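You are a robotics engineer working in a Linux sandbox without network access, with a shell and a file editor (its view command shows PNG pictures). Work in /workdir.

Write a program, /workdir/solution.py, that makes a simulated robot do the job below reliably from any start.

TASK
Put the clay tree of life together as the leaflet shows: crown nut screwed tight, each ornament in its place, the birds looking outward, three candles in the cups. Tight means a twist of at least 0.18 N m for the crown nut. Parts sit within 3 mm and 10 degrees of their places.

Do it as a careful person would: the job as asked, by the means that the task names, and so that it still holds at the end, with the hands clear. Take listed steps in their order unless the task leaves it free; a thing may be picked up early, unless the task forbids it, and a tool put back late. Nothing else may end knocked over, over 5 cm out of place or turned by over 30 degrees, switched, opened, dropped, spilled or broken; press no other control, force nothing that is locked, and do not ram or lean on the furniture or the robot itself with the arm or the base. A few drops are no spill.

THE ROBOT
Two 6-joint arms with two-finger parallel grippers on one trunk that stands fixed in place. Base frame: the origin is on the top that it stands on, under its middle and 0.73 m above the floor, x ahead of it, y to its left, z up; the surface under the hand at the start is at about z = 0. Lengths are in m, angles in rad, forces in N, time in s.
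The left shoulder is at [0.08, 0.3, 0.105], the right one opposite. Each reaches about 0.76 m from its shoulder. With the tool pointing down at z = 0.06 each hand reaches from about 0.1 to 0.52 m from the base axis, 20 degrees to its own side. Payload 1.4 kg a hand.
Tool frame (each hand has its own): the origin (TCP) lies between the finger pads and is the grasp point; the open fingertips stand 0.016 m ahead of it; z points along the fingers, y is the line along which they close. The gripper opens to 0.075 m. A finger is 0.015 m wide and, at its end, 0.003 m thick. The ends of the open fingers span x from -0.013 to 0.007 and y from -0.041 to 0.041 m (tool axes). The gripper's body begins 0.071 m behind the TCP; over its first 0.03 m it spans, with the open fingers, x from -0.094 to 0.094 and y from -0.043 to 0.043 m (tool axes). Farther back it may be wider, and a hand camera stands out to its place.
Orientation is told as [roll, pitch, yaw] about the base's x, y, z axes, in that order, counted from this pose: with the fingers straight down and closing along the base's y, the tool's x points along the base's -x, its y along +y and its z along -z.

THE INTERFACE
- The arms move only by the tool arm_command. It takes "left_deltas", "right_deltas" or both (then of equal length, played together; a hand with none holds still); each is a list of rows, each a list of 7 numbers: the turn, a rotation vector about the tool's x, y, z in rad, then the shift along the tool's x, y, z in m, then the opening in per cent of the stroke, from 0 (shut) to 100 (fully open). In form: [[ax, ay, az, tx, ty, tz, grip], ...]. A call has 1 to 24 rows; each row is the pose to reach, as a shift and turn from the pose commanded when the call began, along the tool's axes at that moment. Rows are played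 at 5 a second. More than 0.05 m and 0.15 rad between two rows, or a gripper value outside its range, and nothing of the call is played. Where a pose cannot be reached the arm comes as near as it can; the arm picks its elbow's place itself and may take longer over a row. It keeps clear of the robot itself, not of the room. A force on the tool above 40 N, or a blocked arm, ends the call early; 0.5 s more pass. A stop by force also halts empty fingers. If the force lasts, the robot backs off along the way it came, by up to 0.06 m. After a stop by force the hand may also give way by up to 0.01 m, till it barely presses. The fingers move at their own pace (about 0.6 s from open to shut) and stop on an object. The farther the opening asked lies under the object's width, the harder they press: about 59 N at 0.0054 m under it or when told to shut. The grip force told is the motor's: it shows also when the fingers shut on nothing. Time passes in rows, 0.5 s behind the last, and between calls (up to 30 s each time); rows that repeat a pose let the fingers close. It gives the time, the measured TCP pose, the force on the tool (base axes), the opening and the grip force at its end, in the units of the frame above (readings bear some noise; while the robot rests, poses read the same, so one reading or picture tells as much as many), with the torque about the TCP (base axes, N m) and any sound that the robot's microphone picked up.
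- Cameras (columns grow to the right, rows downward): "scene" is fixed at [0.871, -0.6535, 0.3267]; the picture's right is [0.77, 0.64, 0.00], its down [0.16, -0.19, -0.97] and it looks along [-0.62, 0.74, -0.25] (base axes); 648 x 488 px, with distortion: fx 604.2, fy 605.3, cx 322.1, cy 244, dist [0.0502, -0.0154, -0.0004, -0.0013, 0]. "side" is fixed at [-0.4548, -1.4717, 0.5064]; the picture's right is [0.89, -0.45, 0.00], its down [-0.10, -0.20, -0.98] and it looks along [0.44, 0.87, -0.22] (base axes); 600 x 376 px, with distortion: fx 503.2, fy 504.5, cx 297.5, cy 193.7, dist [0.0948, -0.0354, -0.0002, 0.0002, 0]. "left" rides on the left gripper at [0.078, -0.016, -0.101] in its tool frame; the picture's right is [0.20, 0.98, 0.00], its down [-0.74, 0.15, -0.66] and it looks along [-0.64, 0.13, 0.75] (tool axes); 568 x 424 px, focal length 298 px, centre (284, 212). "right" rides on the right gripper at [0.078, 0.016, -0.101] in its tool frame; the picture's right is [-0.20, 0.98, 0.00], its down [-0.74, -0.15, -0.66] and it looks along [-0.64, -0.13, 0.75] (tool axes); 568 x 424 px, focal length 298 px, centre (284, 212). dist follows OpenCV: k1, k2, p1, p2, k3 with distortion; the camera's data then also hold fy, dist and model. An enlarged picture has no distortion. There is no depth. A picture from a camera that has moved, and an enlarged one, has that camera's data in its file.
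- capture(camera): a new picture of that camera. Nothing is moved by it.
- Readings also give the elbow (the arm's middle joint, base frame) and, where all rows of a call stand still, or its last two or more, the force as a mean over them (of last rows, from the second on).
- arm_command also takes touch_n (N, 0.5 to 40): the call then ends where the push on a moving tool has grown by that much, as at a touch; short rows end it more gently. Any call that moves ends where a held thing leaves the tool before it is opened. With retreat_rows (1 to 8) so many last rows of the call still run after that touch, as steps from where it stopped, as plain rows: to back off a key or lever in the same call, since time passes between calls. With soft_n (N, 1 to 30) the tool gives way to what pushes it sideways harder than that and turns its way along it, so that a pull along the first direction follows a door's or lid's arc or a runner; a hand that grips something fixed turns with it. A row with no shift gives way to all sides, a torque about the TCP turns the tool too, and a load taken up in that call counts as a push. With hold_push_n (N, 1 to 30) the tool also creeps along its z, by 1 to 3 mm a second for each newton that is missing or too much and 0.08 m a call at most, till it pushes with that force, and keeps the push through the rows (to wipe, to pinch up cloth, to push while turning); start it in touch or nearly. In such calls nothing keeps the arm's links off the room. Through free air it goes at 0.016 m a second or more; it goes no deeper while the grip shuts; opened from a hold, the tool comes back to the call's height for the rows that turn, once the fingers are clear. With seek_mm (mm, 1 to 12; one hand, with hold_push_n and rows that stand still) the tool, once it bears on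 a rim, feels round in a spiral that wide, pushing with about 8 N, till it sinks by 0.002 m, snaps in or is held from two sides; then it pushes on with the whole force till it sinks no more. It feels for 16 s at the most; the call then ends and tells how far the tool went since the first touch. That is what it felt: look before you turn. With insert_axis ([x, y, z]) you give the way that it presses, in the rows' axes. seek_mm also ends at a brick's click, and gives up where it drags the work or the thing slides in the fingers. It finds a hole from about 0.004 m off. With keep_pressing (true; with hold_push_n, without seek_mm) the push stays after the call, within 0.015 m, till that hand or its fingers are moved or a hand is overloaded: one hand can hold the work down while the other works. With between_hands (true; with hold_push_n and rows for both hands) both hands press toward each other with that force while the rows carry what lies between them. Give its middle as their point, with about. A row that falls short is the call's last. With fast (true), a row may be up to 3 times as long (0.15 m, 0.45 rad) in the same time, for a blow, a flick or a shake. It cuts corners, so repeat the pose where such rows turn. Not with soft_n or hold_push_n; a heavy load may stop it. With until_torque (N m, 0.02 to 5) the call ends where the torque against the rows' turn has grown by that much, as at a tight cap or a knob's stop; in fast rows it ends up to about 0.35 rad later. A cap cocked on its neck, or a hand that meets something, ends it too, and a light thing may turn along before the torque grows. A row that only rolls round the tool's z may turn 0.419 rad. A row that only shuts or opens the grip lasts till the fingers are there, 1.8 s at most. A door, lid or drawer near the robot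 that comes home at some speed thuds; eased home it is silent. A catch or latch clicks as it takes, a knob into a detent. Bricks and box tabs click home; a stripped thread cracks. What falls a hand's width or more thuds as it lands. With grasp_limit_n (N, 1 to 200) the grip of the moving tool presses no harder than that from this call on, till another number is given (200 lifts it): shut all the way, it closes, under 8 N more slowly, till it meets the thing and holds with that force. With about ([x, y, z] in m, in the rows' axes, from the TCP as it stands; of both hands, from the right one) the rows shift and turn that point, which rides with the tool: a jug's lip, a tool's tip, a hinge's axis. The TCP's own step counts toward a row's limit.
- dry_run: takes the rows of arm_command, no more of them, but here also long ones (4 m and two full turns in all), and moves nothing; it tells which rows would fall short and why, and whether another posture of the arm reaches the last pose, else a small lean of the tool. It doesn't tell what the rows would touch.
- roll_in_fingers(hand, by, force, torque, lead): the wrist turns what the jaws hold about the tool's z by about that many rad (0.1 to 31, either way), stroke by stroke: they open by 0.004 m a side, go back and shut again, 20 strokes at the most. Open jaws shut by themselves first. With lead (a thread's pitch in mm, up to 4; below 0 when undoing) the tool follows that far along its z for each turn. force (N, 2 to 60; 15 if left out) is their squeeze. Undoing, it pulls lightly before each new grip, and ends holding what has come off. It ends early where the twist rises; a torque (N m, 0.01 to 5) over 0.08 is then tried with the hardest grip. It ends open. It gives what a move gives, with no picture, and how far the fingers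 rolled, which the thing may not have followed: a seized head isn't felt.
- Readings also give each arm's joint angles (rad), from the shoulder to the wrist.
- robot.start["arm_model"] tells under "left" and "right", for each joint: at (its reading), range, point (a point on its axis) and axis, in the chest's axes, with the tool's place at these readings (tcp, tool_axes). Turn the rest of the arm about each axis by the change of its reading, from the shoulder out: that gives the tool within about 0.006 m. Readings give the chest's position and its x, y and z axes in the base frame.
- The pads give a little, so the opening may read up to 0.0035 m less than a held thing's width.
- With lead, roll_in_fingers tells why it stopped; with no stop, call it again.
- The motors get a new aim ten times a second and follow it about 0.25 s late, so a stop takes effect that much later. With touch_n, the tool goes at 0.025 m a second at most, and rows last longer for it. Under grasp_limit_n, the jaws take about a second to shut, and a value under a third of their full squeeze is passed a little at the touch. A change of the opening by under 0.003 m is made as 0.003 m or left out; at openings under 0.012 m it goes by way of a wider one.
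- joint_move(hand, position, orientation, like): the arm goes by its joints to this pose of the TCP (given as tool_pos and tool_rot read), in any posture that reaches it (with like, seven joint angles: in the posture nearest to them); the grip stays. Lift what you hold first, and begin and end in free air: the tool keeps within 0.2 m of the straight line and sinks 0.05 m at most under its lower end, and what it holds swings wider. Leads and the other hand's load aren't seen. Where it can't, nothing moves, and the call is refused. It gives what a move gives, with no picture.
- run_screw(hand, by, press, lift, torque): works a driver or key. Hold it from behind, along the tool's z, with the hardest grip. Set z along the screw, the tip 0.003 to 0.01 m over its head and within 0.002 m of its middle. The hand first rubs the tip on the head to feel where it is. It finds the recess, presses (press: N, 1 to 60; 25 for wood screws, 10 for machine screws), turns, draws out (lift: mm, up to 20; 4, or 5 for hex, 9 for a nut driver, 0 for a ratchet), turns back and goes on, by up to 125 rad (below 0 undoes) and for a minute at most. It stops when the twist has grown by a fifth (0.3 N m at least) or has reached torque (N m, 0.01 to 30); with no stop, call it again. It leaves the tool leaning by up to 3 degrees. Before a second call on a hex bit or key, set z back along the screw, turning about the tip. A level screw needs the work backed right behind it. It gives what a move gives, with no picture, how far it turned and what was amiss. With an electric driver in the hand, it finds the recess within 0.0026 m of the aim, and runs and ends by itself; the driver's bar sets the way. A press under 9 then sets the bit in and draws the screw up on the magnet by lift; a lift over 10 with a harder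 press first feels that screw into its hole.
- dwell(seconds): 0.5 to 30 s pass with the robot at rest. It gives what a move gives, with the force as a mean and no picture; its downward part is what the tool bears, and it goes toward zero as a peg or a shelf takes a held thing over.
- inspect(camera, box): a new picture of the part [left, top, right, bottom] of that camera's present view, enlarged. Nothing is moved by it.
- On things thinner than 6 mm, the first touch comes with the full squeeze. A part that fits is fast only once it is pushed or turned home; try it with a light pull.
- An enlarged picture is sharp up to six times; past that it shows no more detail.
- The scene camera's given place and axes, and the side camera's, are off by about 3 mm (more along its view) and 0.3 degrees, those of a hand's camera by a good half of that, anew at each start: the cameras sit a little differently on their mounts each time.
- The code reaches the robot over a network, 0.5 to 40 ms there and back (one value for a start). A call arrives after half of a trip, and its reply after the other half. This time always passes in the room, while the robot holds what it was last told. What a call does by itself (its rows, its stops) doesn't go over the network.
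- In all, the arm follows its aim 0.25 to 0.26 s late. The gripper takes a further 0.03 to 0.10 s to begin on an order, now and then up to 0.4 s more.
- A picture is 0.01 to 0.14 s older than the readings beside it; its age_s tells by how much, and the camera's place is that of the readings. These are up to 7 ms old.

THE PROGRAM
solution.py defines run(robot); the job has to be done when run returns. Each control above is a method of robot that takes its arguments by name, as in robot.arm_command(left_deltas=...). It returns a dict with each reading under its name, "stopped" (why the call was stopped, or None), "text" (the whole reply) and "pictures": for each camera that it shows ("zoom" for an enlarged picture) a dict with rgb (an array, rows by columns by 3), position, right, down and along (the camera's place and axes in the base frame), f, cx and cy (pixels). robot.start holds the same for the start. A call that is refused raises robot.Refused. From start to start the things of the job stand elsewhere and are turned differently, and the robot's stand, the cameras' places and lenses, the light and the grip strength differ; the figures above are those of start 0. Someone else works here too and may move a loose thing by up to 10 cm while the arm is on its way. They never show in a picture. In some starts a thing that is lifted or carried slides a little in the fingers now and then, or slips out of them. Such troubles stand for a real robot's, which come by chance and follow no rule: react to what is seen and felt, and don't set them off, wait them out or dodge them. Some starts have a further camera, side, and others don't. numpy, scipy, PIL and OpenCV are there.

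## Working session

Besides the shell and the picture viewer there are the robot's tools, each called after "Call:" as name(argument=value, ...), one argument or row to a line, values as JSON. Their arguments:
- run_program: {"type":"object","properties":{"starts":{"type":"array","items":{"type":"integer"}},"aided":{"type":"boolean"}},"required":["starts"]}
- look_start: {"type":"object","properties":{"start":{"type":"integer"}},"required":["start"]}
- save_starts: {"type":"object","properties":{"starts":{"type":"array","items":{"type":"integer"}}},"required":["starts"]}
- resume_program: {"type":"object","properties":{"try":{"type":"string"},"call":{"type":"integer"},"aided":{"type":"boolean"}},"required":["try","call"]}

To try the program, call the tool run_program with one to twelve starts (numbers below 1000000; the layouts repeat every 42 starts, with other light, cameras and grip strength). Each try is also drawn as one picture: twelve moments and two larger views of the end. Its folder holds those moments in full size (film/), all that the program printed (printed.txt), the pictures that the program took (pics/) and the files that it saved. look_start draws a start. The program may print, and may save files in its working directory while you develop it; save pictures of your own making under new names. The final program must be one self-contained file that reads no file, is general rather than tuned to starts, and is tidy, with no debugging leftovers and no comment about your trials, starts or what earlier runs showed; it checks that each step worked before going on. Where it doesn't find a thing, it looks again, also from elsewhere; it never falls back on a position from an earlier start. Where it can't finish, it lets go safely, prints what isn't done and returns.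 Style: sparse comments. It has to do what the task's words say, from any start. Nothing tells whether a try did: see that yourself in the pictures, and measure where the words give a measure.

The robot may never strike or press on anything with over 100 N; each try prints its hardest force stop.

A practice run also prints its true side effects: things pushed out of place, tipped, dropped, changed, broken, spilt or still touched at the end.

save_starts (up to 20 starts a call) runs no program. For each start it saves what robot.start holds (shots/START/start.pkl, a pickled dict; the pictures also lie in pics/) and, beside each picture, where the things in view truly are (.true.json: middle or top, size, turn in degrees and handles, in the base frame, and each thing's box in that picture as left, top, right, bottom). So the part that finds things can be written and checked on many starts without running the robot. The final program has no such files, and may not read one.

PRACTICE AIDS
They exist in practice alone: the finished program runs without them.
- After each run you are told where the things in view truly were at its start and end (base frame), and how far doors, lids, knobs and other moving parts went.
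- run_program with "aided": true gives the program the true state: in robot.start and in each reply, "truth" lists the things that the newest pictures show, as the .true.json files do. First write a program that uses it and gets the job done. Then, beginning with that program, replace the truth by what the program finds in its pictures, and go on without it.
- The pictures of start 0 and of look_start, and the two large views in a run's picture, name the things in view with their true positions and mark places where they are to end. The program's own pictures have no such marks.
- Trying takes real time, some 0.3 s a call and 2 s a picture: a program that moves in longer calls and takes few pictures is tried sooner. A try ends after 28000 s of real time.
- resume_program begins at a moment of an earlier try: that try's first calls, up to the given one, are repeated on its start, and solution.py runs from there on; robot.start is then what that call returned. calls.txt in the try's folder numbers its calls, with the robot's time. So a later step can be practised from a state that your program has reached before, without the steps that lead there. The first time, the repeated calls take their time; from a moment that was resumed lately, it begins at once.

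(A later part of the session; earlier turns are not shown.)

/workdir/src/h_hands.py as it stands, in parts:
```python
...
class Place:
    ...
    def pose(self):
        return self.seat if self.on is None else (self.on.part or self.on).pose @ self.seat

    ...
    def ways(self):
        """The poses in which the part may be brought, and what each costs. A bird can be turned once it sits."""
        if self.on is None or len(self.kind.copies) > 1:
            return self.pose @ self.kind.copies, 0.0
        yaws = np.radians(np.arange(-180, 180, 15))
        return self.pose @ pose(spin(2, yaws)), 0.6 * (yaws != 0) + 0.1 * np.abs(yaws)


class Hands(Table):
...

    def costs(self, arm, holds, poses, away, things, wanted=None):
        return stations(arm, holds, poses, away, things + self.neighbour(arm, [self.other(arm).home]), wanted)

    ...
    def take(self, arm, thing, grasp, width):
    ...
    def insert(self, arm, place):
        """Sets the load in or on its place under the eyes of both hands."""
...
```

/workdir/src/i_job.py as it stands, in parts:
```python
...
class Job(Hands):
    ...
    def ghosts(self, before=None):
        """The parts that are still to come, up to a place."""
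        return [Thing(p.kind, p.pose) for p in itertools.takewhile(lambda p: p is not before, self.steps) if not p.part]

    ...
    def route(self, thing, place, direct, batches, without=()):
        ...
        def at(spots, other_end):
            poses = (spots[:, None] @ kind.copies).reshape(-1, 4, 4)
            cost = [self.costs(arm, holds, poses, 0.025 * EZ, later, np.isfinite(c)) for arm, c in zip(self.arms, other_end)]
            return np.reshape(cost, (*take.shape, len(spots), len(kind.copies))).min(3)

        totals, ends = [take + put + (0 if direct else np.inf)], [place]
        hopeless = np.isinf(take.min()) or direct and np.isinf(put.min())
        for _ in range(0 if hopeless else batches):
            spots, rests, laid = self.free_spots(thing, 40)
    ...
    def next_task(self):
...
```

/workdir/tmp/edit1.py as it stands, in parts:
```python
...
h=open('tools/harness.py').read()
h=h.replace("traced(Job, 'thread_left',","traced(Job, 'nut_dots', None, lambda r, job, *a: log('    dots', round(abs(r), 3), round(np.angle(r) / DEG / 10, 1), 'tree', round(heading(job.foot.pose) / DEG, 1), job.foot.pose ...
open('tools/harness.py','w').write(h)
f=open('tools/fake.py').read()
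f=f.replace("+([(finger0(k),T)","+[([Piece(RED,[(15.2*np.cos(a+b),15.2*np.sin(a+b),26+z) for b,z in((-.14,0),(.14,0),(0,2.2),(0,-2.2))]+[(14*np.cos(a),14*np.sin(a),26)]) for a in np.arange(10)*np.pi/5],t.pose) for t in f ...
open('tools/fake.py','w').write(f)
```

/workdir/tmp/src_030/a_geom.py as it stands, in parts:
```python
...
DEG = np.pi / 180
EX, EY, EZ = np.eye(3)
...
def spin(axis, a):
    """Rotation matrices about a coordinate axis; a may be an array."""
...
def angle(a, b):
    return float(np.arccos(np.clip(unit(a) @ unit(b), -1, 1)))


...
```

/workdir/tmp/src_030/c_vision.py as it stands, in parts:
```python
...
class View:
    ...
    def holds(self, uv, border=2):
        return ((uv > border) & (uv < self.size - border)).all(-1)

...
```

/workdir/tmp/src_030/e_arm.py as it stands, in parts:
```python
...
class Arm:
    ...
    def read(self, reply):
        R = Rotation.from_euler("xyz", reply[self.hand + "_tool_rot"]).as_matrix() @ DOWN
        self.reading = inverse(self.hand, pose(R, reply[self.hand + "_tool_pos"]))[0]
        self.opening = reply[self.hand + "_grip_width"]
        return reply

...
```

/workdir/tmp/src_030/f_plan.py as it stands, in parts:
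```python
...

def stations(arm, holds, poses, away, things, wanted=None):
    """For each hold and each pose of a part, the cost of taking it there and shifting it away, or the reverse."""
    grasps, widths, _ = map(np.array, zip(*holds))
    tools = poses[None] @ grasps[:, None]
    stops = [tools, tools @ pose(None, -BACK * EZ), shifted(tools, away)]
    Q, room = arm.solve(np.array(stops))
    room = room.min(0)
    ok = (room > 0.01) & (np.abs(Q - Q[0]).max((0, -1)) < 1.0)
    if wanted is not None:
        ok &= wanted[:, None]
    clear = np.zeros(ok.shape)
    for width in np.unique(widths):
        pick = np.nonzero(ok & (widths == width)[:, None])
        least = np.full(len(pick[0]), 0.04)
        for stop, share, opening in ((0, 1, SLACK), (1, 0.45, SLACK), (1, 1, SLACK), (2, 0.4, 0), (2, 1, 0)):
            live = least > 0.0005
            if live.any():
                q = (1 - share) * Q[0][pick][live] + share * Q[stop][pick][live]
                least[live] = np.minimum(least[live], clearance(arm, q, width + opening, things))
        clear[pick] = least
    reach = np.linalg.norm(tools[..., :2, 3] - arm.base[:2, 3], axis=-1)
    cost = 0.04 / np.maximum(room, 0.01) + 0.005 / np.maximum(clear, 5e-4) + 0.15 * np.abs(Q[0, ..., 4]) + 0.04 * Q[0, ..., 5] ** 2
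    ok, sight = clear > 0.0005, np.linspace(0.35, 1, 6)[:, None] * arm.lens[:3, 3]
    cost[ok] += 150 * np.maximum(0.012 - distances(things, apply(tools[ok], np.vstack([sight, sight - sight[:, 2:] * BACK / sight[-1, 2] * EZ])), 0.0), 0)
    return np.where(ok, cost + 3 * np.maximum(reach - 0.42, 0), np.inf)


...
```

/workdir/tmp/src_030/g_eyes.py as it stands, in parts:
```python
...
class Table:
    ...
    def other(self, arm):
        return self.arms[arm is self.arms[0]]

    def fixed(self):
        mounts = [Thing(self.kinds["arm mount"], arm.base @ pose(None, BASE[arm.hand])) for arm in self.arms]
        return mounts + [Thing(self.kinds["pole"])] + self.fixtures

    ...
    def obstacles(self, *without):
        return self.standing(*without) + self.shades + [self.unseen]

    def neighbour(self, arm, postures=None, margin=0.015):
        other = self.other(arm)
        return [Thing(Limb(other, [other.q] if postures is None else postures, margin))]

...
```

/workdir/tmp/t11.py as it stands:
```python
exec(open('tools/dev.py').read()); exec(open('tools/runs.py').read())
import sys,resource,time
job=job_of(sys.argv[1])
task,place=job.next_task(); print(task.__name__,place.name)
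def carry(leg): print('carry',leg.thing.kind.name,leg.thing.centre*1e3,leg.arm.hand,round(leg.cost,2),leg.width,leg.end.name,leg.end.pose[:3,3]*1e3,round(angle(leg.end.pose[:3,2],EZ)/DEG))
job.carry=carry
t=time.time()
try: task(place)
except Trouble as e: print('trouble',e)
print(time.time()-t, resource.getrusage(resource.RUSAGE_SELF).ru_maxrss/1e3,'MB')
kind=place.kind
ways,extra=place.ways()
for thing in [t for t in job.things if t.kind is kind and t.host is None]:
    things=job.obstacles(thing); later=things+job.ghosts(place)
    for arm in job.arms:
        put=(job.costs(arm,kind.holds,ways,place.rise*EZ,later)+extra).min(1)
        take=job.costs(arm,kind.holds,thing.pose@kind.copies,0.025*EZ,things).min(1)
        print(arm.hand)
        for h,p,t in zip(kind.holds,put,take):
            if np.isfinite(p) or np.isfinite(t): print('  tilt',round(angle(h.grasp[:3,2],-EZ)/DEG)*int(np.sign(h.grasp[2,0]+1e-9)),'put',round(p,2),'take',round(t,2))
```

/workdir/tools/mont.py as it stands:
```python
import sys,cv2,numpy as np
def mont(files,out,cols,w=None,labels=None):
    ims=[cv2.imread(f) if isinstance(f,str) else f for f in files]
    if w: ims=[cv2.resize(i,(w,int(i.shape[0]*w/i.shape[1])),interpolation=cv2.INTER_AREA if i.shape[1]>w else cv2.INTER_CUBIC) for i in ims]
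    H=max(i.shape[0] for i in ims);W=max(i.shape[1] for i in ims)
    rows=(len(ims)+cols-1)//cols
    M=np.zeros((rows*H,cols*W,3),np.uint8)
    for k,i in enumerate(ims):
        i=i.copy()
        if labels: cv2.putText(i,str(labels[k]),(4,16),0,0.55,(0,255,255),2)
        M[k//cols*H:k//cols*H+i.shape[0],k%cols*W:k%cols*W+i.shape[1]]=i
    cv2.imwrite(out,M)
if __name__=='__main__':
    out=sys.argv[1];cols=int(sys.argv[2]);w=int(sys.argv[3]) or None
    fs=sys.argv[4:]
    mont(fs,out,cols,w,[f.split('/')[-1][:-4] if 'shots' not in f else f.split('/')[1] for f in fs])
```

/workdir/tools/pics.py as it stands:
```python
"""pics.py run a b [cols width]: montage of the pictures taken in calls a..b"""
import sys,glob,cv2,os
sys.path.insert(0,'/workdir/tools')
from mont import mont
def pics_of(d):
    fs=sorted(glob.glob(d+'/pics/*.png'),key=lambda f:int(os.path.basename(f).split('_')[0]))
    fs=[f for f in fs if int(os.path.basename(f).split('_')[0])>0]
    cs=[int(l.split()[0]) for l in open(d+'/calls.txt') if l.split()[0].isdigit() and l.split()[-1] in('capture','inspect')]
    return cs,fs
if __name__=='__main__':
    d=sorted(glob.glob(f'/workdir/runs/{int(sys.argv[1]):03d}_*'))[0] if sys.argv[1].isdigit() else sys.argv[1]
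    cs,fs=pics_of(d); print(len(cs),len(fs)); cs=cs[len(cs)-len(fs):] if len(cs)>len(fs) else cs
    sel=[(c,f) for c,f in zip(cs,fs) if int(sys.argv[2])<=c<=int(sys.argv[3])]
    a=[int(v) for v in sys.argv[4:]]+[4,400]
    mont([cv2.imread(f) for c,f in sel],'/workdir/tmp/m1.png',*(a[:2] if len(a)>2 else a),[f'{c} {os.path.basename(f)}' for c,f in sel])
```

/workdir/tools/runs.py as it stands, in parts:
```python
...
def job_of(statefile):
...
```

```bash
cd /workdir && python - <<'EOF'
import sys
sys.path.insert(0,'tools'); from ed import sub
sub('i','''            poses = (spots[:, None] @ kind.copies).reshape(-1, 4, 4)
            cost = [self.costs(arm, holds, poses, 0.025 * EZ, later, np.isfinite(c)) for arm, c in zip(self.arms, other_end)]
            return np.reshape(cost, (*take.shape, len(spots), len(kind.copies))).min(3)
''','''            poses = (spots[:, None] @ kind.copies).reshape(-1, 4, 4)
            cost = np.full((*take.shape, len(poses)), np.inf)
            for arm, row, wanted in zip(self.arms, cost, np.isfinite(other_end)):
                if wanted.any():
                    row[wanted] = self.costs(arm, list(itertools.compress(holds, wanted)), poses, 0.025 * EZ, later)
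            return cost.reshape(*take.shape, len(spots), len(kind.copies)).min(3)
''')
sub('h','''    def costs(self, arm, holds, poses, away, things, wanted=None):
        return stations(arm, holds, poses, away, things + self.neighbour(arm, [self.other(arm).home]), wanted)''','''    def costs(self, arm, holds, poses, away, things):
        things = things + self.neighbour(arm, [self.other(arm).home])
        batch = 6000 // max(len(poses), 1) + 1
        return np.vstack([stations(arm, holds[k:k + batch], poses, away, things) for k in range(0, len(holds), batch)])''')
sub('f','''def stations(arm, holds, poses, away, things, wanted=None):''','''def stations(arm, holds, poses, away, things):''')
sub('f','''    if wanted is not None:
        ok &= wanted[:, None]
''','')
EOF
python tmp/t11.py tmp/off8/state_0245_fill_long_bough.pkl | head -3; python tmp/t11.py tmp/off0/state_0271_fill_back_right_cactus.pkl | head -3;  python tmp/t11.py tmp/off0/state_0227_fill_back_right_cactus.pkl
```

```text
fill long bough
carry candle [ 223.69 -134.77   34.  ] right 2.42 0.018000000000000002 free spot [167.32 173.64   0.  ] 0
9.060983896255493 293.148 MB
fill back right cactus
carry cactus [ 202.61 -113.86   12.78] right 11.51 0.026000000000000002 free spot [ 224.14 -200.46    0.  ] 0
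9.221253395080566 293.172 MB
fill back right cactus
carry cactus [406.46 339.12  27.1 ] left 9.44 0.0245 free spot [253.63  48.91   0.  ] 0
4.9705445766448975 293.164 MB
left
  tilt 40 put inf take 1.05
  tilt 40 put inf take 1.01
  tilt 30 put inf take 0.89
  tilt 30 put inf take 0.86
  tilt 20 put inf take 0.82
  tilt 20 put inf take 0.8
  tilt 10 put inf take 0.8
  tilt 10 put inf take 0.79
  tilt 0 put inf take 0.68
  tilt 0 put inf take 0.68
  tilt -10 put inf take 0.57
  tilt -10 put inf take 0.55
  tilt -20 put inf take 0.52
  tilt -20 put inf take 0.52
  tilt -30 put inf take 0.53
  tilt -30 put inf take 0.51
  tilt -40 put inf take 0.71
  tilt -40 put inf take 0.69
  tilt -50 put inf take 0.81
  tilt -50 put inf take 0.75
right
  tilt 40 put 0.93 take inf
  tilt 40 put 1.02 take inf
  tilt 30 put 0.68 take inf
  tilt 30 put 0.63 take inf
  tilt 20 put 0.67 take inf
  tilt 20 put 0.61 take inf
  tilt 10 put 0.66 take inf
  tilt 10 put 0.6 take inf
  tilt 0 put 0.64 take inf
  tilt 0 put 0.62 take inf
  tilt -10 put 0.82 take inf
  tilt -10 put 0.69 take inf
  tilt -20 put 2.92 take inf
  tilt -30 put 1.51 take inf
  tilt -30 put 1.76 take inf
  tilt -40 put 0.9 take inf
  tilt -40 put 0.92 take inf
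  tilt -50 put 0.66 take inf
  tilt -50 put 0.58 take inf
```

```bash
cd /workdir && cat src/g_eyes.py
```

```text
# ---------------------------------------------------------------- moving about and looking

WIDE, NARROW = (12, 8, 5, 3, 2, 1), (6, 4, 2, 1, 0.6)
LOOKOUTS = [(0.22, 0.08), (0.42, 0.1), (0.32, 0.34), (0.2, 0.5), (0.42, 0.4), (0.15, 0.2)]


class Trouble(Exception):
    """A step did not go as planned."""


class NoWay(Trouble):
    """No safe move was found, and nothing has moved."""


class Table:
    """The arms and the things on the table, as far as they are known. Shades only keep the arms away."""

    def __init__(self, robot):
        self.robot = robot
        self.rng = np.random.default_rng(1)
        self.kinds = make_kinds()
        self.kit = []
        self.arms = [Arm(robot, hand) for hand in HANDS]
        self.foot = Thing(self.kinds["foot"], pose(spin(2, -np.pi / 2), [0.3, 0, 0]))
        self.things, self.fixtures, self.shades, self.unseen = [self.foot], [], [], Thing(Unseen())
        self.glances, self.lost_at, self.yard = [], self.foot.centre, None

    def other(self, arm):
        return self.arms[arm is self.arms[0]]

    def fixed(self):
        mounts = [Thing(self.kinds["arm mount"], arm.base @ pose(None, BASE[arm.hand])) for arm in self.arms]
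        return mounts + [Thing(self.kinds["pole"])] + self.fixtures

    def standing(self, *without):
        return self.fixed() + [t for t in self.things if not any(t.carried_by(w) for w in without)]

    def obstacles(self, *without):
        return self.standing(*without) + self.shades + [self.unseen]

    def neighbour(self, arm, postures=None, margin=0.015):
        other = self.other(arm)
        return [Thing(Limb(other, [other.q] if postures is None else postures, margin))]

    @contextmanager
    def wary(self, floor):
        """Keeps the arms above what may stand anywhere."""
        before, self.unseen.kind.floor = self.unseen.kind.floor, floor
        try:
            yield
        finally:
            self.unseen.kind.floor = before

    def move(self, thing, T):
        change = T @ inv(thing.pose)
        for t in self.things:
            if t.carried_by(thing):
                t.pose = change @ t.pose
                t.pose[:3, :3] = turn(turn_of(t.pose[:3, :3]))

    def forget(self, thing):
        self.lost_at = thing.centre * [1, 1, 0]
        self.things = [t for t in self.things if t is self.foot or not t.carried_by(thing)]

    def follow_up(self, arm, whole):
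        """After a move: the load has gone along, unless it has left the fingers."""
        if arm.load:
            thing = arm.load
            self.move(thing, arm.tool @ arm.held)
            if not whole:
                arm.jaws(0, rows=5)
            if arm.opening < 0.001:
                arm.load = None
                self.forget(thing)
                raise Trouble(f"the {thing.kind.name} left the fingers")
        if not whole:
            raise Trouble("the arm was stopped")

    def travel(self, arm, q, may_clear=True):
        """Moves an arm to a posture; the other arm goes home first if it is in the way and may be sent."""
        load, opening = arm.load and (arm.load.kind, arm.held), arm.opening if arm.load else arm.grip
        if may_clear and distances(self.neighbour(arm, margin=0.05), *arm.balls(np.linspace(arm.q, q, 8), opening)).min() < 0.02:
            self.park(self.other(arm))
        path = find_path(arm, q, opening, self.standing(arm.load) + self.neighbour(arm), self.shades + [self.unseen], load, self.rng)
        if path is not None:
            arm.trail = np.vstack([arm.q, path])
            self.follow_up(arm, arm.follow(path, rest=2))
        elif may_clear:
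            self.park(self.other(arm), False)
            self.travel(arm, q, False)
        else:
            raise NoWay("no free way for the arm")

    def park(self, arm, may_clear=True):
        if np.abs(arm.q - arm.home).max() > 0.1:
            try:
                self.travel(arm, arm.home, False)
            except NoWay:
                if not may_clear:
                    raise
                self.park(self.other(arm), False)
                self.travel(arm, arm.home, False)

    def visit(self, arm, q, opening=STROKE, may_clear=True):
        """Takes an empty hand to a posture and opens it as soon as there is room; tells whether there was a way."""
        if clearance(arm, arm.q[None], opening, self.standing())[0] > 0.005:
            arm.grip = opening
        try:
            self.travel(arm, q, may_clear)
        except NoWay:
            return False
        if arm.grip != opening:
            arm.jaws(opening)
        return True

    def viewpoints(self, arm, target, near, far, without=(), steep=(25, 90), beside=None, count=4000):
        """Postures in which the camera has the target in plain view, and the directions it looks along.
        The other arm is taken to be at home unless its postures are given."""
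        rng, out = self.rng, target - BASE[arm.hand]
        slope = np.arcsin(rng.uniform(*np.sin(np.radians(steep)), count))
        R = spin(2, rng.normal(np.arctan2(out[1], out[0]), 1.2, count)) @ spin(1, np.pi / 2 + slope)
        R = R @ spin(2, rng.normal(np.pi / 2, 1.0, count))
        eyes = target - R[..., 2] * rng.uniform(near, far, (count, 1))
        Q, room = arm.solve(pose(R @ spin(0, -rng.uniform(0.2, 0.35, count)), eyes) @ inv(arm.lens))
        Q, eyes = Q[room > 0.1][:count // 8], eyes[room > 0.1][:count // 8]
        if not len(Q):
            return Q, eyes
        beside = [self.other(arm).home] if beside is None else beside
        rays = unit(eyes - target)
        sight = target + rays[:, None] * np.geomspace(0.012, 0.85 * np.linalg.norm(eyes - target, axis=1), 24).T[..., None]
        links = arm.balls(Q, STROKE)[0][:, :len(LINK_RADII) - 3]
        ok = np.linalg.norm(sight[:, :, None] - links[:, None], axis=-1).min((1, 2)) > 0.07
        ok &= distances(self.standing(*without) + self.neighbour(arm, beside[:1], -0.004), sight, 0.0) > 0.005
        ok &= clearance(arm, Q, STROKE, self.obstacles() + self.neighbour(arm, beside)) > 0.025
        return Q[ok], -rays[ok]

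    def look(self, arm, around=None, margin=0.0):
        view = arm.look(around, margin)
        view.hands = [o for a in self.arms for shape, T in a.fingers() for o in outlines(view, shape, T)]
        return view

    def around(self, point, radius, without=None):
        """Shapes and poses of the parts and racks near a point."""
        things = self.things + [t for t in self.fixtures if "rack" in t.kind.name]
        return [(t.kind.shape, t.pose) for t in things if t is not without and norm(t.centre - point) < t.kind.radius + radius]

    def fit(self, views, thing, belief, reaches, start=None):
        start = thing.pose if start is None else start
        if thing.kind.round:
            belief = belief.copy()
            belief[:3, :3] = inv(inv(belief[:3, :3]) + 0.05 * np.outer(start[:3, 2], start[:3, 2]))
        return Fit(views, thing.kind, start, belief, self.around(thing.centre, thing.kind.radius + 0.11, thing), reaches)

    # ------------------------------------------------------------ the foot, and the arms' flaws

    def glance(self, arm, point):
        """A wide picture of a point from above, as far as the arm can get one."""
        Q, rays = self.viewpoints(arm, point, 0.28, 0.55, self.things, (45, 90))
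        if len(Q):
            self.visit(arm, Q[np.argmin(np.linalg.norm((Q - arm.q) * JOINT_EFFORT, axis=1) + 3 * rays[:, 2])])
        return self.look(arm)

    def spot_foot(self, arm, view):
        """Looks straight at the foot if the picture shows it, and takes its pose from it and the parts on it."""
        foot, before = self.foot, self.foot.pose
        score, spot = find_disc(view)
        if score < 0.2 or spot[1] * arm.side < -0.15 and not self.other(arm).load:
            return False
        if not arm.has_in_view(view.pose, foot.kind.balls + spot).all():
            spot = find_disc(self.glance(arm, spot))[1]
        view, tree = self.look(arm, foot.kind.points + spot, 0.02), copy.copy(foot.kind)
        tree.shape = [Piece(p.colour, apply(inv(before) @ t.pose, p.points) / MM)
                      for t in self.things if t.carried_by(foot) for p in t.kind.shape]
        belief = information([0.05, 0.05, 0.3], [0.015, 0.015, 0.002])
        fits = [Fit([view], tree, pose(spin(2, yaw), spot), belief, [], WIDE) for yaw in heading(before) + np.arange(-75, 91, 15) * DEG]
        self.move(foot, max(fits, key=lambda fit: fit.score).pose)
        best = self.fit([view], foot, information([0.05, 0.05, 0.01], 0.002), NARROW[2:])
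        found = foot.kind.like(levelled(best.pose, foot.kind.centre / 4), before)
        moved = best.score > 0.5 and np.abs(apply(found, foot.kind.points) - apply(before, foot.kind.points)).max() > 0.004
        self.move(foot, found if moved else before)
        return best.score > 0.5

    def find_foot(self):
        """Looks for the foot where it was, then along the table."""
        arms = sorted((arm for arm in self.arms if not arm.load), key=lambda arm: norm(BASE[arm.hand] - self.foot.centre))
        spots = [(arm, self.foot.centre * [1, 1, 0]) for arm in arms]
        spots += [(arm, np.array([x, y * arm.side, 0])) for x, y in LOOKOUTS for arm in arms]
        with self.wary(0.155):
            if not any(self.spot_foot(arm, self.glance(arm, spot)) for arm, spot in spots * 2):
                raise Trouble("the foot is not to be found")

    def learn(self, arm, movable, count):
        """Learns the arm's flaws by looking at the foot from many sides; tells whether the sightings agree."""
        foot, visited, wanted = self.foot, [], len(arm.sightings) + count
        self.park(self.other(arm))
        for _ in range(2 * count + 1):
            Q = np.vstack([self.viewpoints(arm, foot.centre, 0.2, far, [foot], (20, 90))[0] for far in (0.3, 0.45, 0.7)])
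            if len(arm.sightings) == wanted or not len(Q):
                break
            distance = np.linalg.norm((arm.forward(Q) @ arm.lens)[:, :3, 3] - foot.centre, axis=1)
            tips = arm.forward(Q)[:, :3, 3]
            merit = -4 * distance - 0.15 * np.linalg.norm((Q - arm.q) * JOINT_EFFORT, axis=1)
            merit -= 1.0 * ((tips[:, 2] < 0.18) & (np.linalg.norm((tips - foot.centre)[:, :2], axis=1) < 0.16))
            if visited:
                merit += cdist(Q * [2, 1, 1, 1.3, 1.3, 0.6], np.array(visited) * [2, 1, 1, 1.3, 1.3, 0.6]).min(1)
            visited.append(Q[np.argmax(merit)])
            if self.visit(arm, visited[-1]):
                view = self.look(arm, foot.points, 0.01 if len(arm.sightings) > 1 else 0.05)
                fit = self.fit([view], foot, information(0.12, 0.04), (35, 25, 16, 10, 6, 4, 2, 1))
                if fit.score < 0.25:
                    return False
                if fit.score > 0.45:
                    arm.sightings.append([arm.reading, inv(view.pose) @ fit.pose, fit.weights, None])
                    stand, worst = calibrate(arm, foot, movable)
                    if worst > 6:
                        return False
                    self.move(foot, stand)
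        return len(arm.sightings) >= 4

    def learn_both(self, count):
        """Both arms learn from the foot; they start afresh if it has not stood still meanwhile."""
        for _ in range(4):
            near, far = sorted(self.arms, key=lambda arm: norm(BASE[arm.hand] - self.foot.centre))
            before = [(arm.flaws, len(arm.sightings)) for arm in self.arms]
            if self.learn(near, True, count) and self.learn(far, False, count) and self.learn(near, False, 1):
                for sighting in near.sightings + far.sightings:
                    sighting[3] = self.foot.pose if sighting[3] is None else sighting[3]
                return
            for arm, (flaws, kept) in zip(self.arms, before):
                arm.assume(flaws)
                del arm.sightings[kept:]
            self.find_foot()
        raise Trouble("the foot could not be seen well enough")

    # ------------------------------------------------------------ searching

    def patches(self, arm, view, shrink, point, without=None):
        screens = arm.fingers() + [(t.kind.shape, t.pose) for t in self.fixtures if t.kind.name == "leaflet"]
        view.slack = 0.0015
        return find_patches(view, self.around(point, 2, without), screens, shrink, view.scale(point))

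    def close_up(self, arm, points, kinds, without=None):
        """The patches that might be one of the kinds, in an enlarged picture of these points."""
        view, middle = self.look(arm, points, 0.022), (points.min(0) + points.max(0)) / 2
        reach = (0.5 * np.ptp(points, axis=0).max() + 0.015) * view.scale(middle)
        return [p for p in self.patches(arm, view, 4, middle, without)
                if any(p.might_be(k) for k in kinds) and norm(p.middle - view.project(middle)) < reach][:4]

    def identify(self, arm, patch, kinds):
        """Adds the thing that a patch of a wide picture shows, if it is of one of the kinds."""
        rays = patch.view.direction(patch.pixels)
        points = patch.view.pose[:3, 3] + rays * norm(patch.point - patch.view.pose[:3, 3])
        others = self.around(patch.point, 0.2)
        found = [(*recognise([p], [k for k in kinds if p.might_be(k)], others), p) for p in self.close_up(arm, points, kinds)]
        for score, kind, T, patch in sorted(found, key=lambda f: -f[0]):
            if score > 0.55 and np.mean(distances(self.things, apply(T, kind.balls)[:, None], 0.0) < 0.001) < 0.1:
                self.things.append(Thing(kind, kind.settled(T), patch))
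                return

    def confirm(self, arm, thing):
        """Holds a second view against the first. A thing that it does not bear out is forgotten."""
        first, others = thing.glimpse, self.around(thing.centre, 0.2, thing)
        kinds = [k for k in self.missing(True) if first.might_be(k)]
        found = [recognise([first, second], [k for k in kinds if second.might_be(k)], others)
                 for second in self.close_up(arm, thing.points, [thing.kind], thing)]
        score, kind, T = max(found, key=lambda f: f[0], default=(0, None, None))
        if score > 0.6:
            thing.kind, thing.pose, thing.glimpse = kind, kind.settled(T), None
        else:
            self.things.remove(thing)

    def missing(self, sure=False):
        """The kinds of which the table has too few."""
        found = [t.kind for t in self.things if not (sure and t.glimpse)]
        return [kind for kind in dict.fromkeys(self.kit) if found.count(kind) < self.kit.count(kind)]

    @staticmethod
    def shows(arm, cameras, X, before):
        """Which points the cameras show from above, and from another direction than before."""
        rays = unit(X - cameras[..., None, :3, 3])
        return arm.has_in_view(cameras, X) & (rays[..., 2] < -0.55) & ((rays * before).sum(-1) < 0.93)

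    def next_view(self, X, worth, before):
        """Sends an arm where most of the points' worth is in view. Points that no arm gets to see lose worth."""
        best = (0, None, None)
        for arm in self.arms:
            chance = worth ** 2 * (np.linalg.norm(X - BASE[arm.hand], axis=1) < 0.66) + 1e-12
            for k in self.rng.choice(len(X), 3, p=chance / chance.sum()):
                Q = self.viewpoints(arm, X[k], 0.22, 0.5, self.things, (35, 90), count=2000)[0][:80]
                if not len(Q):
                    worth[k] *= 0.6
                    continue
                gain = self.shows(arm, arm.forward(Q) @ arm.lens, X, before) @ worth
                gain = gain / (2.5 + np.linalg.norm((Q - arm.q) * JOINT_EFFORT, axis=1))
                best = max(best, (gain.max(), arm, Q[np.argmax(gain)]), key=lambda b: b[0])
        return best[1] if best[1] and self.visit(*best[1:]) else None

    def search(self, near, spread):
        """Looks over the table, beginning round a point, till every part of the kit is seen from two sides."""
        cells = np.mgrid[0.0:0.68:0.03, -0.75:0.68:0.03, 0.015:0.02].reshape(3, -1).T
        cells = cells[distances([t for t in self.fixed() if "rack" not in t.kind.name], cells[:, None], 0.0) > 0.006]
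        worth, leads = 1 / (1 + (np.linalg.norm(cells - near, axis=1) / spread) ** 3), np.zeros(len(cells))
        for _ in range(45):
            if not self.missing(True):
                break
            unsure = [t for t in self.things if t.glimpse]
            X = np.vstack([cells] + [t.centre for t in unsure])
            before = np.vstack([0 * cells] + [t.glimpse.view.direction(t.glimpse.middle) for t in unsure])
            worth /= worth.max()
            wanted = (worth + leads) * (1 if self.missing() else 0.001)
            wanted, start = np.r_[wanted, np.full(len(unsure), 10.0)], wanted + 1e-15
            arm = self.next_view(X, wanted, before)
            fade = wanted[:len(cells)] / start
            if arm:
                view = self.look(arm)
                self.glances.append((arm, arm.reading, view))
                shown = self.shows(arm, view.pose, X, before)
                sight = X[:, None] + np.linspace(0.03, 0.5, 16)[:, None] * (view.pose[:3, 3] - X[:, None])
                fade *= np.where(shown, np.where(distances(self.things + self.fixtures, sight, 0.0) > 0.008, 0.03, 0.4), 1)[:len(cells)]
            worth, leads = worth * fade, leads * fade * 0.8
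            if arm:
                for k, thing in enumerate(unsure, len(cells)):
                    if shown[k] and distances([t for t in self.things if t is not thing], sight[k:k + 1], 0.0)[0] > 0.008:
                        self.confirm(arm, thing)
                for point in self.scan(arm, view, cells):
                    leads[np.argmin(np.linalg.norm(cells - point, axis=1))] = 6
        self.things = [t for t in self.things if not t.glimpse or t.kind in self.missing(True)]

    def scan(self, arm, view, cells):
        """Identifies what is new in a wide picture; returns the places of patches at its edges."""
        leads = []
        for patch in self.patches(arm, view, 1, view.pose[:3, 3] * [1, 1, 0]):
            kinds = [k for k in self.missing(True) if patch.might_be(k)]
            known = distances(self.things, patch.point[None, None], 0.0)[0] < 0.001
            if kinds and not known and np.linalg.norm(cells - patch.point, axis=1).min() < 0.04:
                if self.shows(arm, view.pose, patch.point[None], 0)[0]:
                    self.identify(arm, patch, kinds)
                else:
                    leads.append(patch.point)
        return leads

    def find_fixtures(self):
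        """Finds the leaflet and the racks in the wide pictures taken so far."""
        for arm, reading, view in self.glances:
            view.pose = arm.camera(reading)
        views, masks, self.fixtures = [g[2] for g in self.glances], [g[0].screen for g in self.glances], []
        for name, least in (("leaflet", 0.15), ("pin rack", 0.55), ("candle rack", 0.55)):
            kind = self.kinds[name]
            (x0, y0, _), (x1, y1, top) = kind.points.min(0), kind.points.max(0)
            near, far, low = (0.4, 0.15, 0.002) if name == "leaflet" else (0.1, x1, top)
            corners = np.array([(x0, y0, low), (x0, y1, low), (far, y1, top), (far, y0, top)])
            spots = np.mgrid[near:0.66:0.009, -0.7:0.6:0.009, 0:1].reshape(3, -1).T
            spots = spots[distances([self.foot] + self.fixtures, spots[:, None] + corners / 2 - [0, 0, 0.003], 0.0) > 0.005]
            score, T = find_board(views, masks, corners, pose(np.tile(np.eye(3), (len(spots), 1, 1)), spots))
            if score > least:
                self.fixtures.append(Thing(kind, T))

    def fence_in(self):
        """The yard is the part of the table that the kit is known to have to itself; the fence takes in the robot too."""
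        points = [t.points[:, :2] for t in self.things + self.fixtures]
        self.yard = ConvexHull(np.vstack(points + ([self.yard.points[self.yard.vertices]] if self.yard else [])))
        self.unseen.kind.fence = ConvexHull(np.vstack([self.yard.points] + [t.points[:, :2] for t in self.fixed()]))

    def survey(self):
        """Finds the foot, learns the arms by it, then finds the fixtures and the parts."""
        with self.wary(0.155):
            for (x, y), arm in itertools.product(LOOKOUTS[2::-1], self.arms):
                view = self.glance(arm, np.array([x, y * arm.side, 0]))
                self.glances.append((arm, arm.reading, view))
            self.move(self.foot, pose(self.foot.pose[:3, :3], max((find_disc(g[2]) for g in self.glances), key=lambda f: f[0])[1]))
        self.find_foot()
        with self.wary(0.085):
            self.learn_both(6)
            self.find_fixtures()
            self.search(self.foot.centre, 0.45)
        self.find_fixtures()
        self.fence_in()
```

```bash
cd /workdir && cat > tmp/t12.py <<'EOF'
exec(open('tools/dev.py').read()); exec(open('tools/runs.py').read())
import sys,time
job=job_of('tmp/off0/state_0109_stand_foot_foot.pkl')
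job.things=[job.foot]; job.fixtures=[]
rng=np.random.default_rng(0)
flat={}
for name in ('pomegranate','cactus','pink flower','teal bird','candle'):
    kind=job.kinds[name]
    for rest in kind.rests:
        if rest[2,2]>0.99 or rest[2,2]<-0.99: continue
        poses=pose(spin(2,np.arange(24)*15*DEG),[0.3,0.3,0])@rest
        poses=(poses[:,None]@kind.copies).reshape(-1,4,4)
        c=job.costs(job.arms[0],kind.holds,poses,0.025*EZ,job.fixed())
        ok=(c<3).reshape(len(kind.holds),24,-1).any(2).mean(1)
        print(name,round(angle(rest[:3,2],EZ)/DEG),[(round(angle(h.grasp[:3,2],-EZ)/DEG)*int(np.sign(h.grasp[2,0]+1e-9)),round(o,1)) for h,o in zip(kind.holds,ok) if o>0] if 'bird' not in name else (ok>0).sum())
        flat[name]=flat.get(name,0)|(ok>0.15)
flat['orange flower']=flat['pink flower']; flat['yellow bird']=flat['teal bird']
places=[p for p in job.steps if p.kind.name in flat]
print([p.name for p in places])
for y in (0,-0.06,-0.12,-0.18):
  for x in (0.24,0.28,0.32,0.36,0.40):
    for yaw in (-120,-90,-60):
        job.steps[0].seat=pose(spin(2,yaw*DEG),[x,y,0]); out=[]
        for p in places:
            holds=list(itertools.compress(p.kind.holds,flat[p.kind.name])); ways,extra=p.ways()
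            if p.kind.round: ways=ways[::2]
            c=[job.costs(a,holds,ways,p.rise*EZ,job.fixed()+job.ghosts(p)).min() for a in job.arms]
            out.append(''.join('LR'[k] if c[k]<2 else 'lr'[k] if c[k]<9 else '.' for k in (0,1)))
        print(x,y,yaw,' '.join(out),flush=True)
EOF
time python tmp/t12.py
```

```text
pomegranate 68 [(60, np.float64(0.7)), (60, np.float64(0.7)), (50, np.float64(0.6)), (50, np.float64(0.6)), (40, np.float64(0.2)), (40, np.float64(0.5)), (30, np.float64(0.4)), (30, np.float64(0.4)), (20, np.float64(0.3)), (-40, np.float64(0.8)), (-40, np.float64(0.8)), (-50, np.float64(0.8)), (-50, np.float64(0.8)), (-60, np.float64(0.7)), (-60, np.float64(0.8)), (90, np.float64(0.8)), (90, np.float64(0.8)), (75, np.float64(0.7)), (75, np.float64(0.8)), (-75, np.float64(0.7)), (-75, np.float64(0.7)), (-90, np.float64(0.5)), (-90, np.float64(0.6)), (-105, np.float64(0.4)), (-105, np.float64(0.4))]
cactus 91 [(60, np.float64(0.5)), (50, np.float64(0.3)), (-60, np.float64(0.6)), (120, np.float64(0.8)), (105, np.float64(0.8)), (90, np.float64(0.7)), (75, np.float64(0.6)), (-75, np.float64(0.8)), (-90, np.float64(0.7)), (-105, np.float64(0.6)), (-120, np.float64(0.5)), (-135, np.float64(0.4))]
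pink flower 59 [(60, np.float64(0.7)), (60, np.float64(0.8)), (50, np.float64(0.6)), (50, np.float64(0.7)), (40, np.float64(0.6)), (40, np.float64(0.7)), (30, np.float64(0.5)), (30, np.float64(0.5)), (20, np.float64(0.3)), (20, np.float64(0.5)), (10, np.float64(0.2)), (-30, np.float64(0.7)), (-30, np.float64(0.7)), (-40, np.float64(0.8)), (-40, np.float64(0.8)), (-50, np.float64(0.8)), (-50, np.float64(0.8)), (-60, np.float64(0.7)), (-60, np.float64(0.7)), (90, np.float64(0.7)), (90, np.float64(0.7)), (75, np.float64(0.8)), (75, np.float64(0.8)), (-75, np.float64(0.6)), (-75, np.float64(0.6)), (-90, np.float64(0.5)), (-90, np.float64(0.5)), (-105, np.float64(0.4)), (-105, np.float64(0.4))]
pink flower 93 [(60, np.float64(0.4)), (60, np.float64(0.4)), (50, np.float64(0.3)), (50, np.float64(0.3)), (-60, np.float64(0.6)), (-60, np.float64(0.6)), (120, np.float64(0.8)), (120, np.float64(0.8)), (105, np.float64(0.7)), (105, np.float64(0.8)), (90, np.float64(0.7)), (90, np.float64(0.7)), (75, np.float64(0.6)), (75, np.float64(0.6)), (-75, np.float64(0.8)), (-75, np.float64(0.8)), (-90, np.float64(0.7)), (-90, np.float64(0.8)), (-105, np.float64(0.6)), (-105, np.float64(0.7)), (-120, np.float64(0.5)), (-120, np.float64(0.5)), (-135, np.float64(0.4)), (-135, np.float64(0.4))]
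teal bird 90 13
teal bird 90 13
candle 90 [(60, np.float64(0.5)), (50, np.float64(0.3)), (-60, np.float64(0.6)), (120, np.float64(0.8)), (105, np.float64(0.5)), (105, np.float64(0.8)), (90, np.float64(0.7)), (90, np.float64(0.7)), (75, np.float64(0.6)), (-75, np.float64(0.2)), (-75, np.float64(0.8)), (-90, np.float64(0.7)), (-90, np.float64(0.7)), (-105, np.float64(0.6)), (-120, np.float64(0.5)), (-135, np.float64(0.4)), (60, np.float64(0.5)), (50, np.float64(0.4)), (-60, np.float64(0.7))]
['front left pomegranate', 'front right pomegranate', 'back left cactus', 'back right cactus', 'pink flower', 'orange flower', 'teal bird', 'yellow bird', 'top candle', 'left candle', 'right candle']
0.24 0 -120 LR LR LR .R LR LR LR LR LR LR LR
0.24 0 -90 LR LR Lr .R LR LR LR LR LR LR LR
0.24 0 -60 LR LR L. LR LR LR LR LR LR LR LR
0.28 0 -120 LR LR LR .R LR LR LR LR LR LR LR
0.28 0 -90 LR LR Lr .R LR LR LR LR LR LR LR
0.28 0 -60 LR LR L. LR LR LR LR LR LR LR LR
0.32 0 -120 LR LR LR .R LR LR LR LR LR LR LR
0.32 0 -90 LR LR Lr .R LR LR LR LR LR LR LR
0.32 0 -60 LR LR L. LR LR LR LR LR LR LR LR
0.36 0 -120 LR LR Lr LR LR LR LR LR LR LR LR
0.36 0 -90 LR LR Lr .R LR LR LR LR LR LR LR
0.36 0 -60 LR LR Lr LR LR LR LR LR LR LR LR
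0.4 0 -120 LR LR Lr LR LR LR LR LR LR LR LR
0.4 0 -90 LR LR L. .R LR LR LR LR LR LR LR
0.4 0 -60 LR LR LR .R LR LR LR LR LR LR LR
0.24 -0.06 -120 LR LR LR .R LR LR LR LR LR LR L.
0.24 -0.06 -90 LR LR Lr .R LR LR LR LR LR LR LR
0.24 -0.06 -60 LR LR LR LR LR LR LR LR LR LR LR
0.28 -0.06 -120 LR LR LR .R LR LR LR LR LR LR L.
0.28 -0.06 -90 LR LR Lr .R LR LR LR LR LR LR LR
0.28 -0.06 -60 LR LR LR LR LR LR LR LR LR LR LR
0.32 -0.06 -120 LR LR LR .R LR LR LR LR LR LR LR
0.32 -0.06 -90 LR LR Lr .R LR LR LR LR LR LR LR
0.32 -0.06 -60 LR LR LR LR LR LR LR LR LR LR LR
0.36 -0.06 -120 LR LR Lr .R LR LR LR LR LR LR LR
0.36 -0.06 -90 LR LR L. .R LR LR LR LR LR LR LR
0.36 -0.06 -60 LR LR LR LR LR LR LR LR LR LR LR
0.4 -0.06 -120 LR LR Lr .R LR LR LR LR LR LR LR
0.4 -0.06 -90 LR LR L. .R LR LR LR LR LR LR LR
0.4 -0.06 -60 LR LR LR .R LR LR LR LR LR LR LR
0.24 -0.12 -120 LR LR LR .R LR LR LR L. LR LR L.
0.24 -0.12 -90 LR lR L. .R LR LR LR LR LR LR L.
0.24 -0.12 -60 LR .R LR LR LR LR LR LR LR LR LR
0.28 -0.12 -120 LR LR LR .R LR LR LR LR LR LR L.
0.28 -0.12 -90 LR LR L. .R LR LR LR LR LR LR LR
0.28 -0.12 -60 LR LR LR LR LR LR LR LR LR LR LR
0.32 -0.12 -120 LR LR Lr .R LR LR LR LR LR LR Lr
0.32 -0.12 -90 LR LR L. .R LR LR LR LR LR LR LR
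0.32 -0.12 -60 LR LR LR LR LR LR LR LR LR LR LR
0.36 -0.12 -120 LR LR Lr .R LR LR LR LR LR LR LR
0.36 -0.12 -90 LR LR L. .R LR LR LR LR LR LR LR
0.36 -0.12 -60 LR LR LR LR LR .R LR LR LR LR LR
0.4 -0.12 -120 LR LR Lr .R LR LR LR LR LR LR LR
0.4 -0.12 -90 LR LR L. .R LR .R LR LR LR LR LR
0.4 -0.12 -60 LR LR LR .R LR .R LR LR LR LR LR
0.24 -0.18 -120 LR LR LR .R LR Lr LR L. LR LR ..
0.24 -0.18 -90 LR lR L. .R LR LR LR L. LR LR ..
0.24 -0.18 -60 LR .R LR LR LR .R L. Lr LR LR LR
0.28 -0.18 -120 LR LR Lr .R LR LR LR L. LR LR L.
0.28 -0.18 -90 LR LR L. .R LR .R LR LR LR LR .R
0.28 -0.18 -60 LR .R LR LR LR .R LR LR LR LR LR
0.32 -0.18 -120 LR LR Lr .R LR .R LR LR LR LR L.
0.32 -0.18 -90 LR LR Lr .R LR .R LR LR LR LR LR
0.32 -0.18 -60 LR .R LR LR LR .R LR LR LR LR .R
0.36 -0.18 -120 LR LR Lr .R LR .R LR LR LR LR LR
0.36 -0.18 -90 LR LR LR .R LR .R LR LR LR LR LR
0.36 -0.18 -60 LR .R LR .R LR .R LR LR LR LR .R
0.4 -0.18 -120 LR LR Lr .R LR .R LR LR LR LR LR
0.4 -0.18 -90 LR LR LR .R LR .R LR LR LR LR LR
0.4 -0.18 -60 LR .R LR .R LR .R LR LR LR LR .R
real	0m18.297s
user	0m17.463s
sys	0m0.257s
```

```bash
cd /workdir && cat > tmp/t13.py <<'EOF'
exec(open('tools/dev.py').read()); exec(open('tools/runs.py').read())
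job=job_of('tmp/off0/state_0271_fill_back_right_cactus.pkl')
task,place=job.next_task()
kind=place.kind; ways,extra=place.ways()
holds=[h for h in kind.holds if angle(h.grasp[:3,2],-EZ)>45*DEG]
print([round(angle(h.grasp[:3,2],-EZ)/DEG)*int(np.sign(h.grasp[2,0]+1e-9)) for h in holds])
arm=job.arms[1]
allt=job.obstacles()
print('all',job.costs(arm,holds,ways,place.rise*EZ,allt).min(1))
for t in allt:
    c=job.costs(arm,holds,ways,place.rise*EZ,[u for u in allt if u is not t]).min(1)
    print(t.kind.name, t.pose[:3,3]*1e3, c[:9] if np.isfinite(c).sum()>2 or c.min()<1 else '')
EOF
python tmp/t13.py
```

```text
[60, 60, 50, 50, -50, -50, -60, -60, 135, 135, 120, 120, 105, 105, 90, 90, 75, 75, -75, -75, -90, -90, -105, -105, -120, -120, -135, -135]
all [ inf  inf  inf  inf 0.66 0.58  inf  inf  inf  inf  inf  inf  inf  inf  inf  inf  inf  inf  inf  inf  inf  inf  inf  inf  inf  inf  inf  inf]
arm mount [ 71.32 291.6    1.45] [ inf  inf  inf  inf 0.66 0.58  inf  inf  inf]
arm mount [  59.68 -299.93    7.28] [ inf  inf  inf  inf 0.66 0.58  inf  inf  inf]
pole [0. 0. 0.] [ inf  inf  inf  inf 0.66 0.58  inf  inf  inf]
leaflet [544. -10.   0.] [ inf  inf  inf  inf 0.66 0.58  inf  inf  inf]
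pin rack [304. 255.   0.] [ inf  inf  inf  inf 0.66 0.58  inf  inf  inf]
candle rack [ 309. -276.    0.] [ inf  inf  inf  inf 0.66 0.58 0.58 0.52  inf]
foot [372.35 -83.75   0.  ] [ inf  inf  inf  inf 0.51 0.41 0.92 0.84  inf]
candle [ 397.83 -394.06    0.  ] [ inf  inf  inf  inf 0.66 0.58  inf  inf  inf]
crown nut [214.17 -10.79   0.  ] [ inf  inf  inf  inf 0.66 0.58  inf  inf  inf]
candle [265.51 -96.03   0.  ] [ inf  inf  inf  inf 0.66 0.58  inf  inf  inf]
pink flower [225.34 140.96   0.  ] [ inf  inf  inf  inf 0.66 0.58  inf  inf  inf]
teal bird [320.72  59.93   7.2 ] [ inf  inf  inf  inf 0.66 0.58  inf  inf  inf]
long bough [482.24 227.17   0.  ] [ inf  inf  inf  inf 0.66 0.58  inf  inf  inf]
yellow bird [179.77  88.41   7.2 ] [ inf  inf  inf  inf 0.66 0.58  inf  inf  inf]
pomegranate [341.92 -38.46  21.6 ] [ inf  inf  inf  inf 0.66 0.58  inf  inf  inf]
short bough [ 491.77 -285.72    0.  ] [ inf  inf  inf  inf 0.66 0.58  inf  inf  inf]
bead [ 473.42 -201.54    0.  ] [ inf  inf  inf  inf 0.66 0.58  inf  inf  inf]
candle [ 395.51 -301.68    0.  ] [ inf  inf  inf  inf 0.63 0.58 0.66 0.65  inf]
orange flower [194.35 223.75   0.  ] [ inf  inf  inf  inf 0.66 0.58  inf  inf  inf]
cactus [421.19 -59.43  21.6 ] [ inf  inf  inf  inf 0.66 0.58  inf  inf  inf]
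pomegranate [ 323.5  -108.06   21.6 ] [ inf  inf  inf  inf 0.66 0.58  inf  inf  inf]
cactus [198.4  -87.09  13.26] [ inf  inf  inf  inf 0.66 0.58  inf  inf  inf]
unseen [0. 0. 0.] [ inf  inf  inf  inf 0.66 0.58  inf  inf  inf]
```

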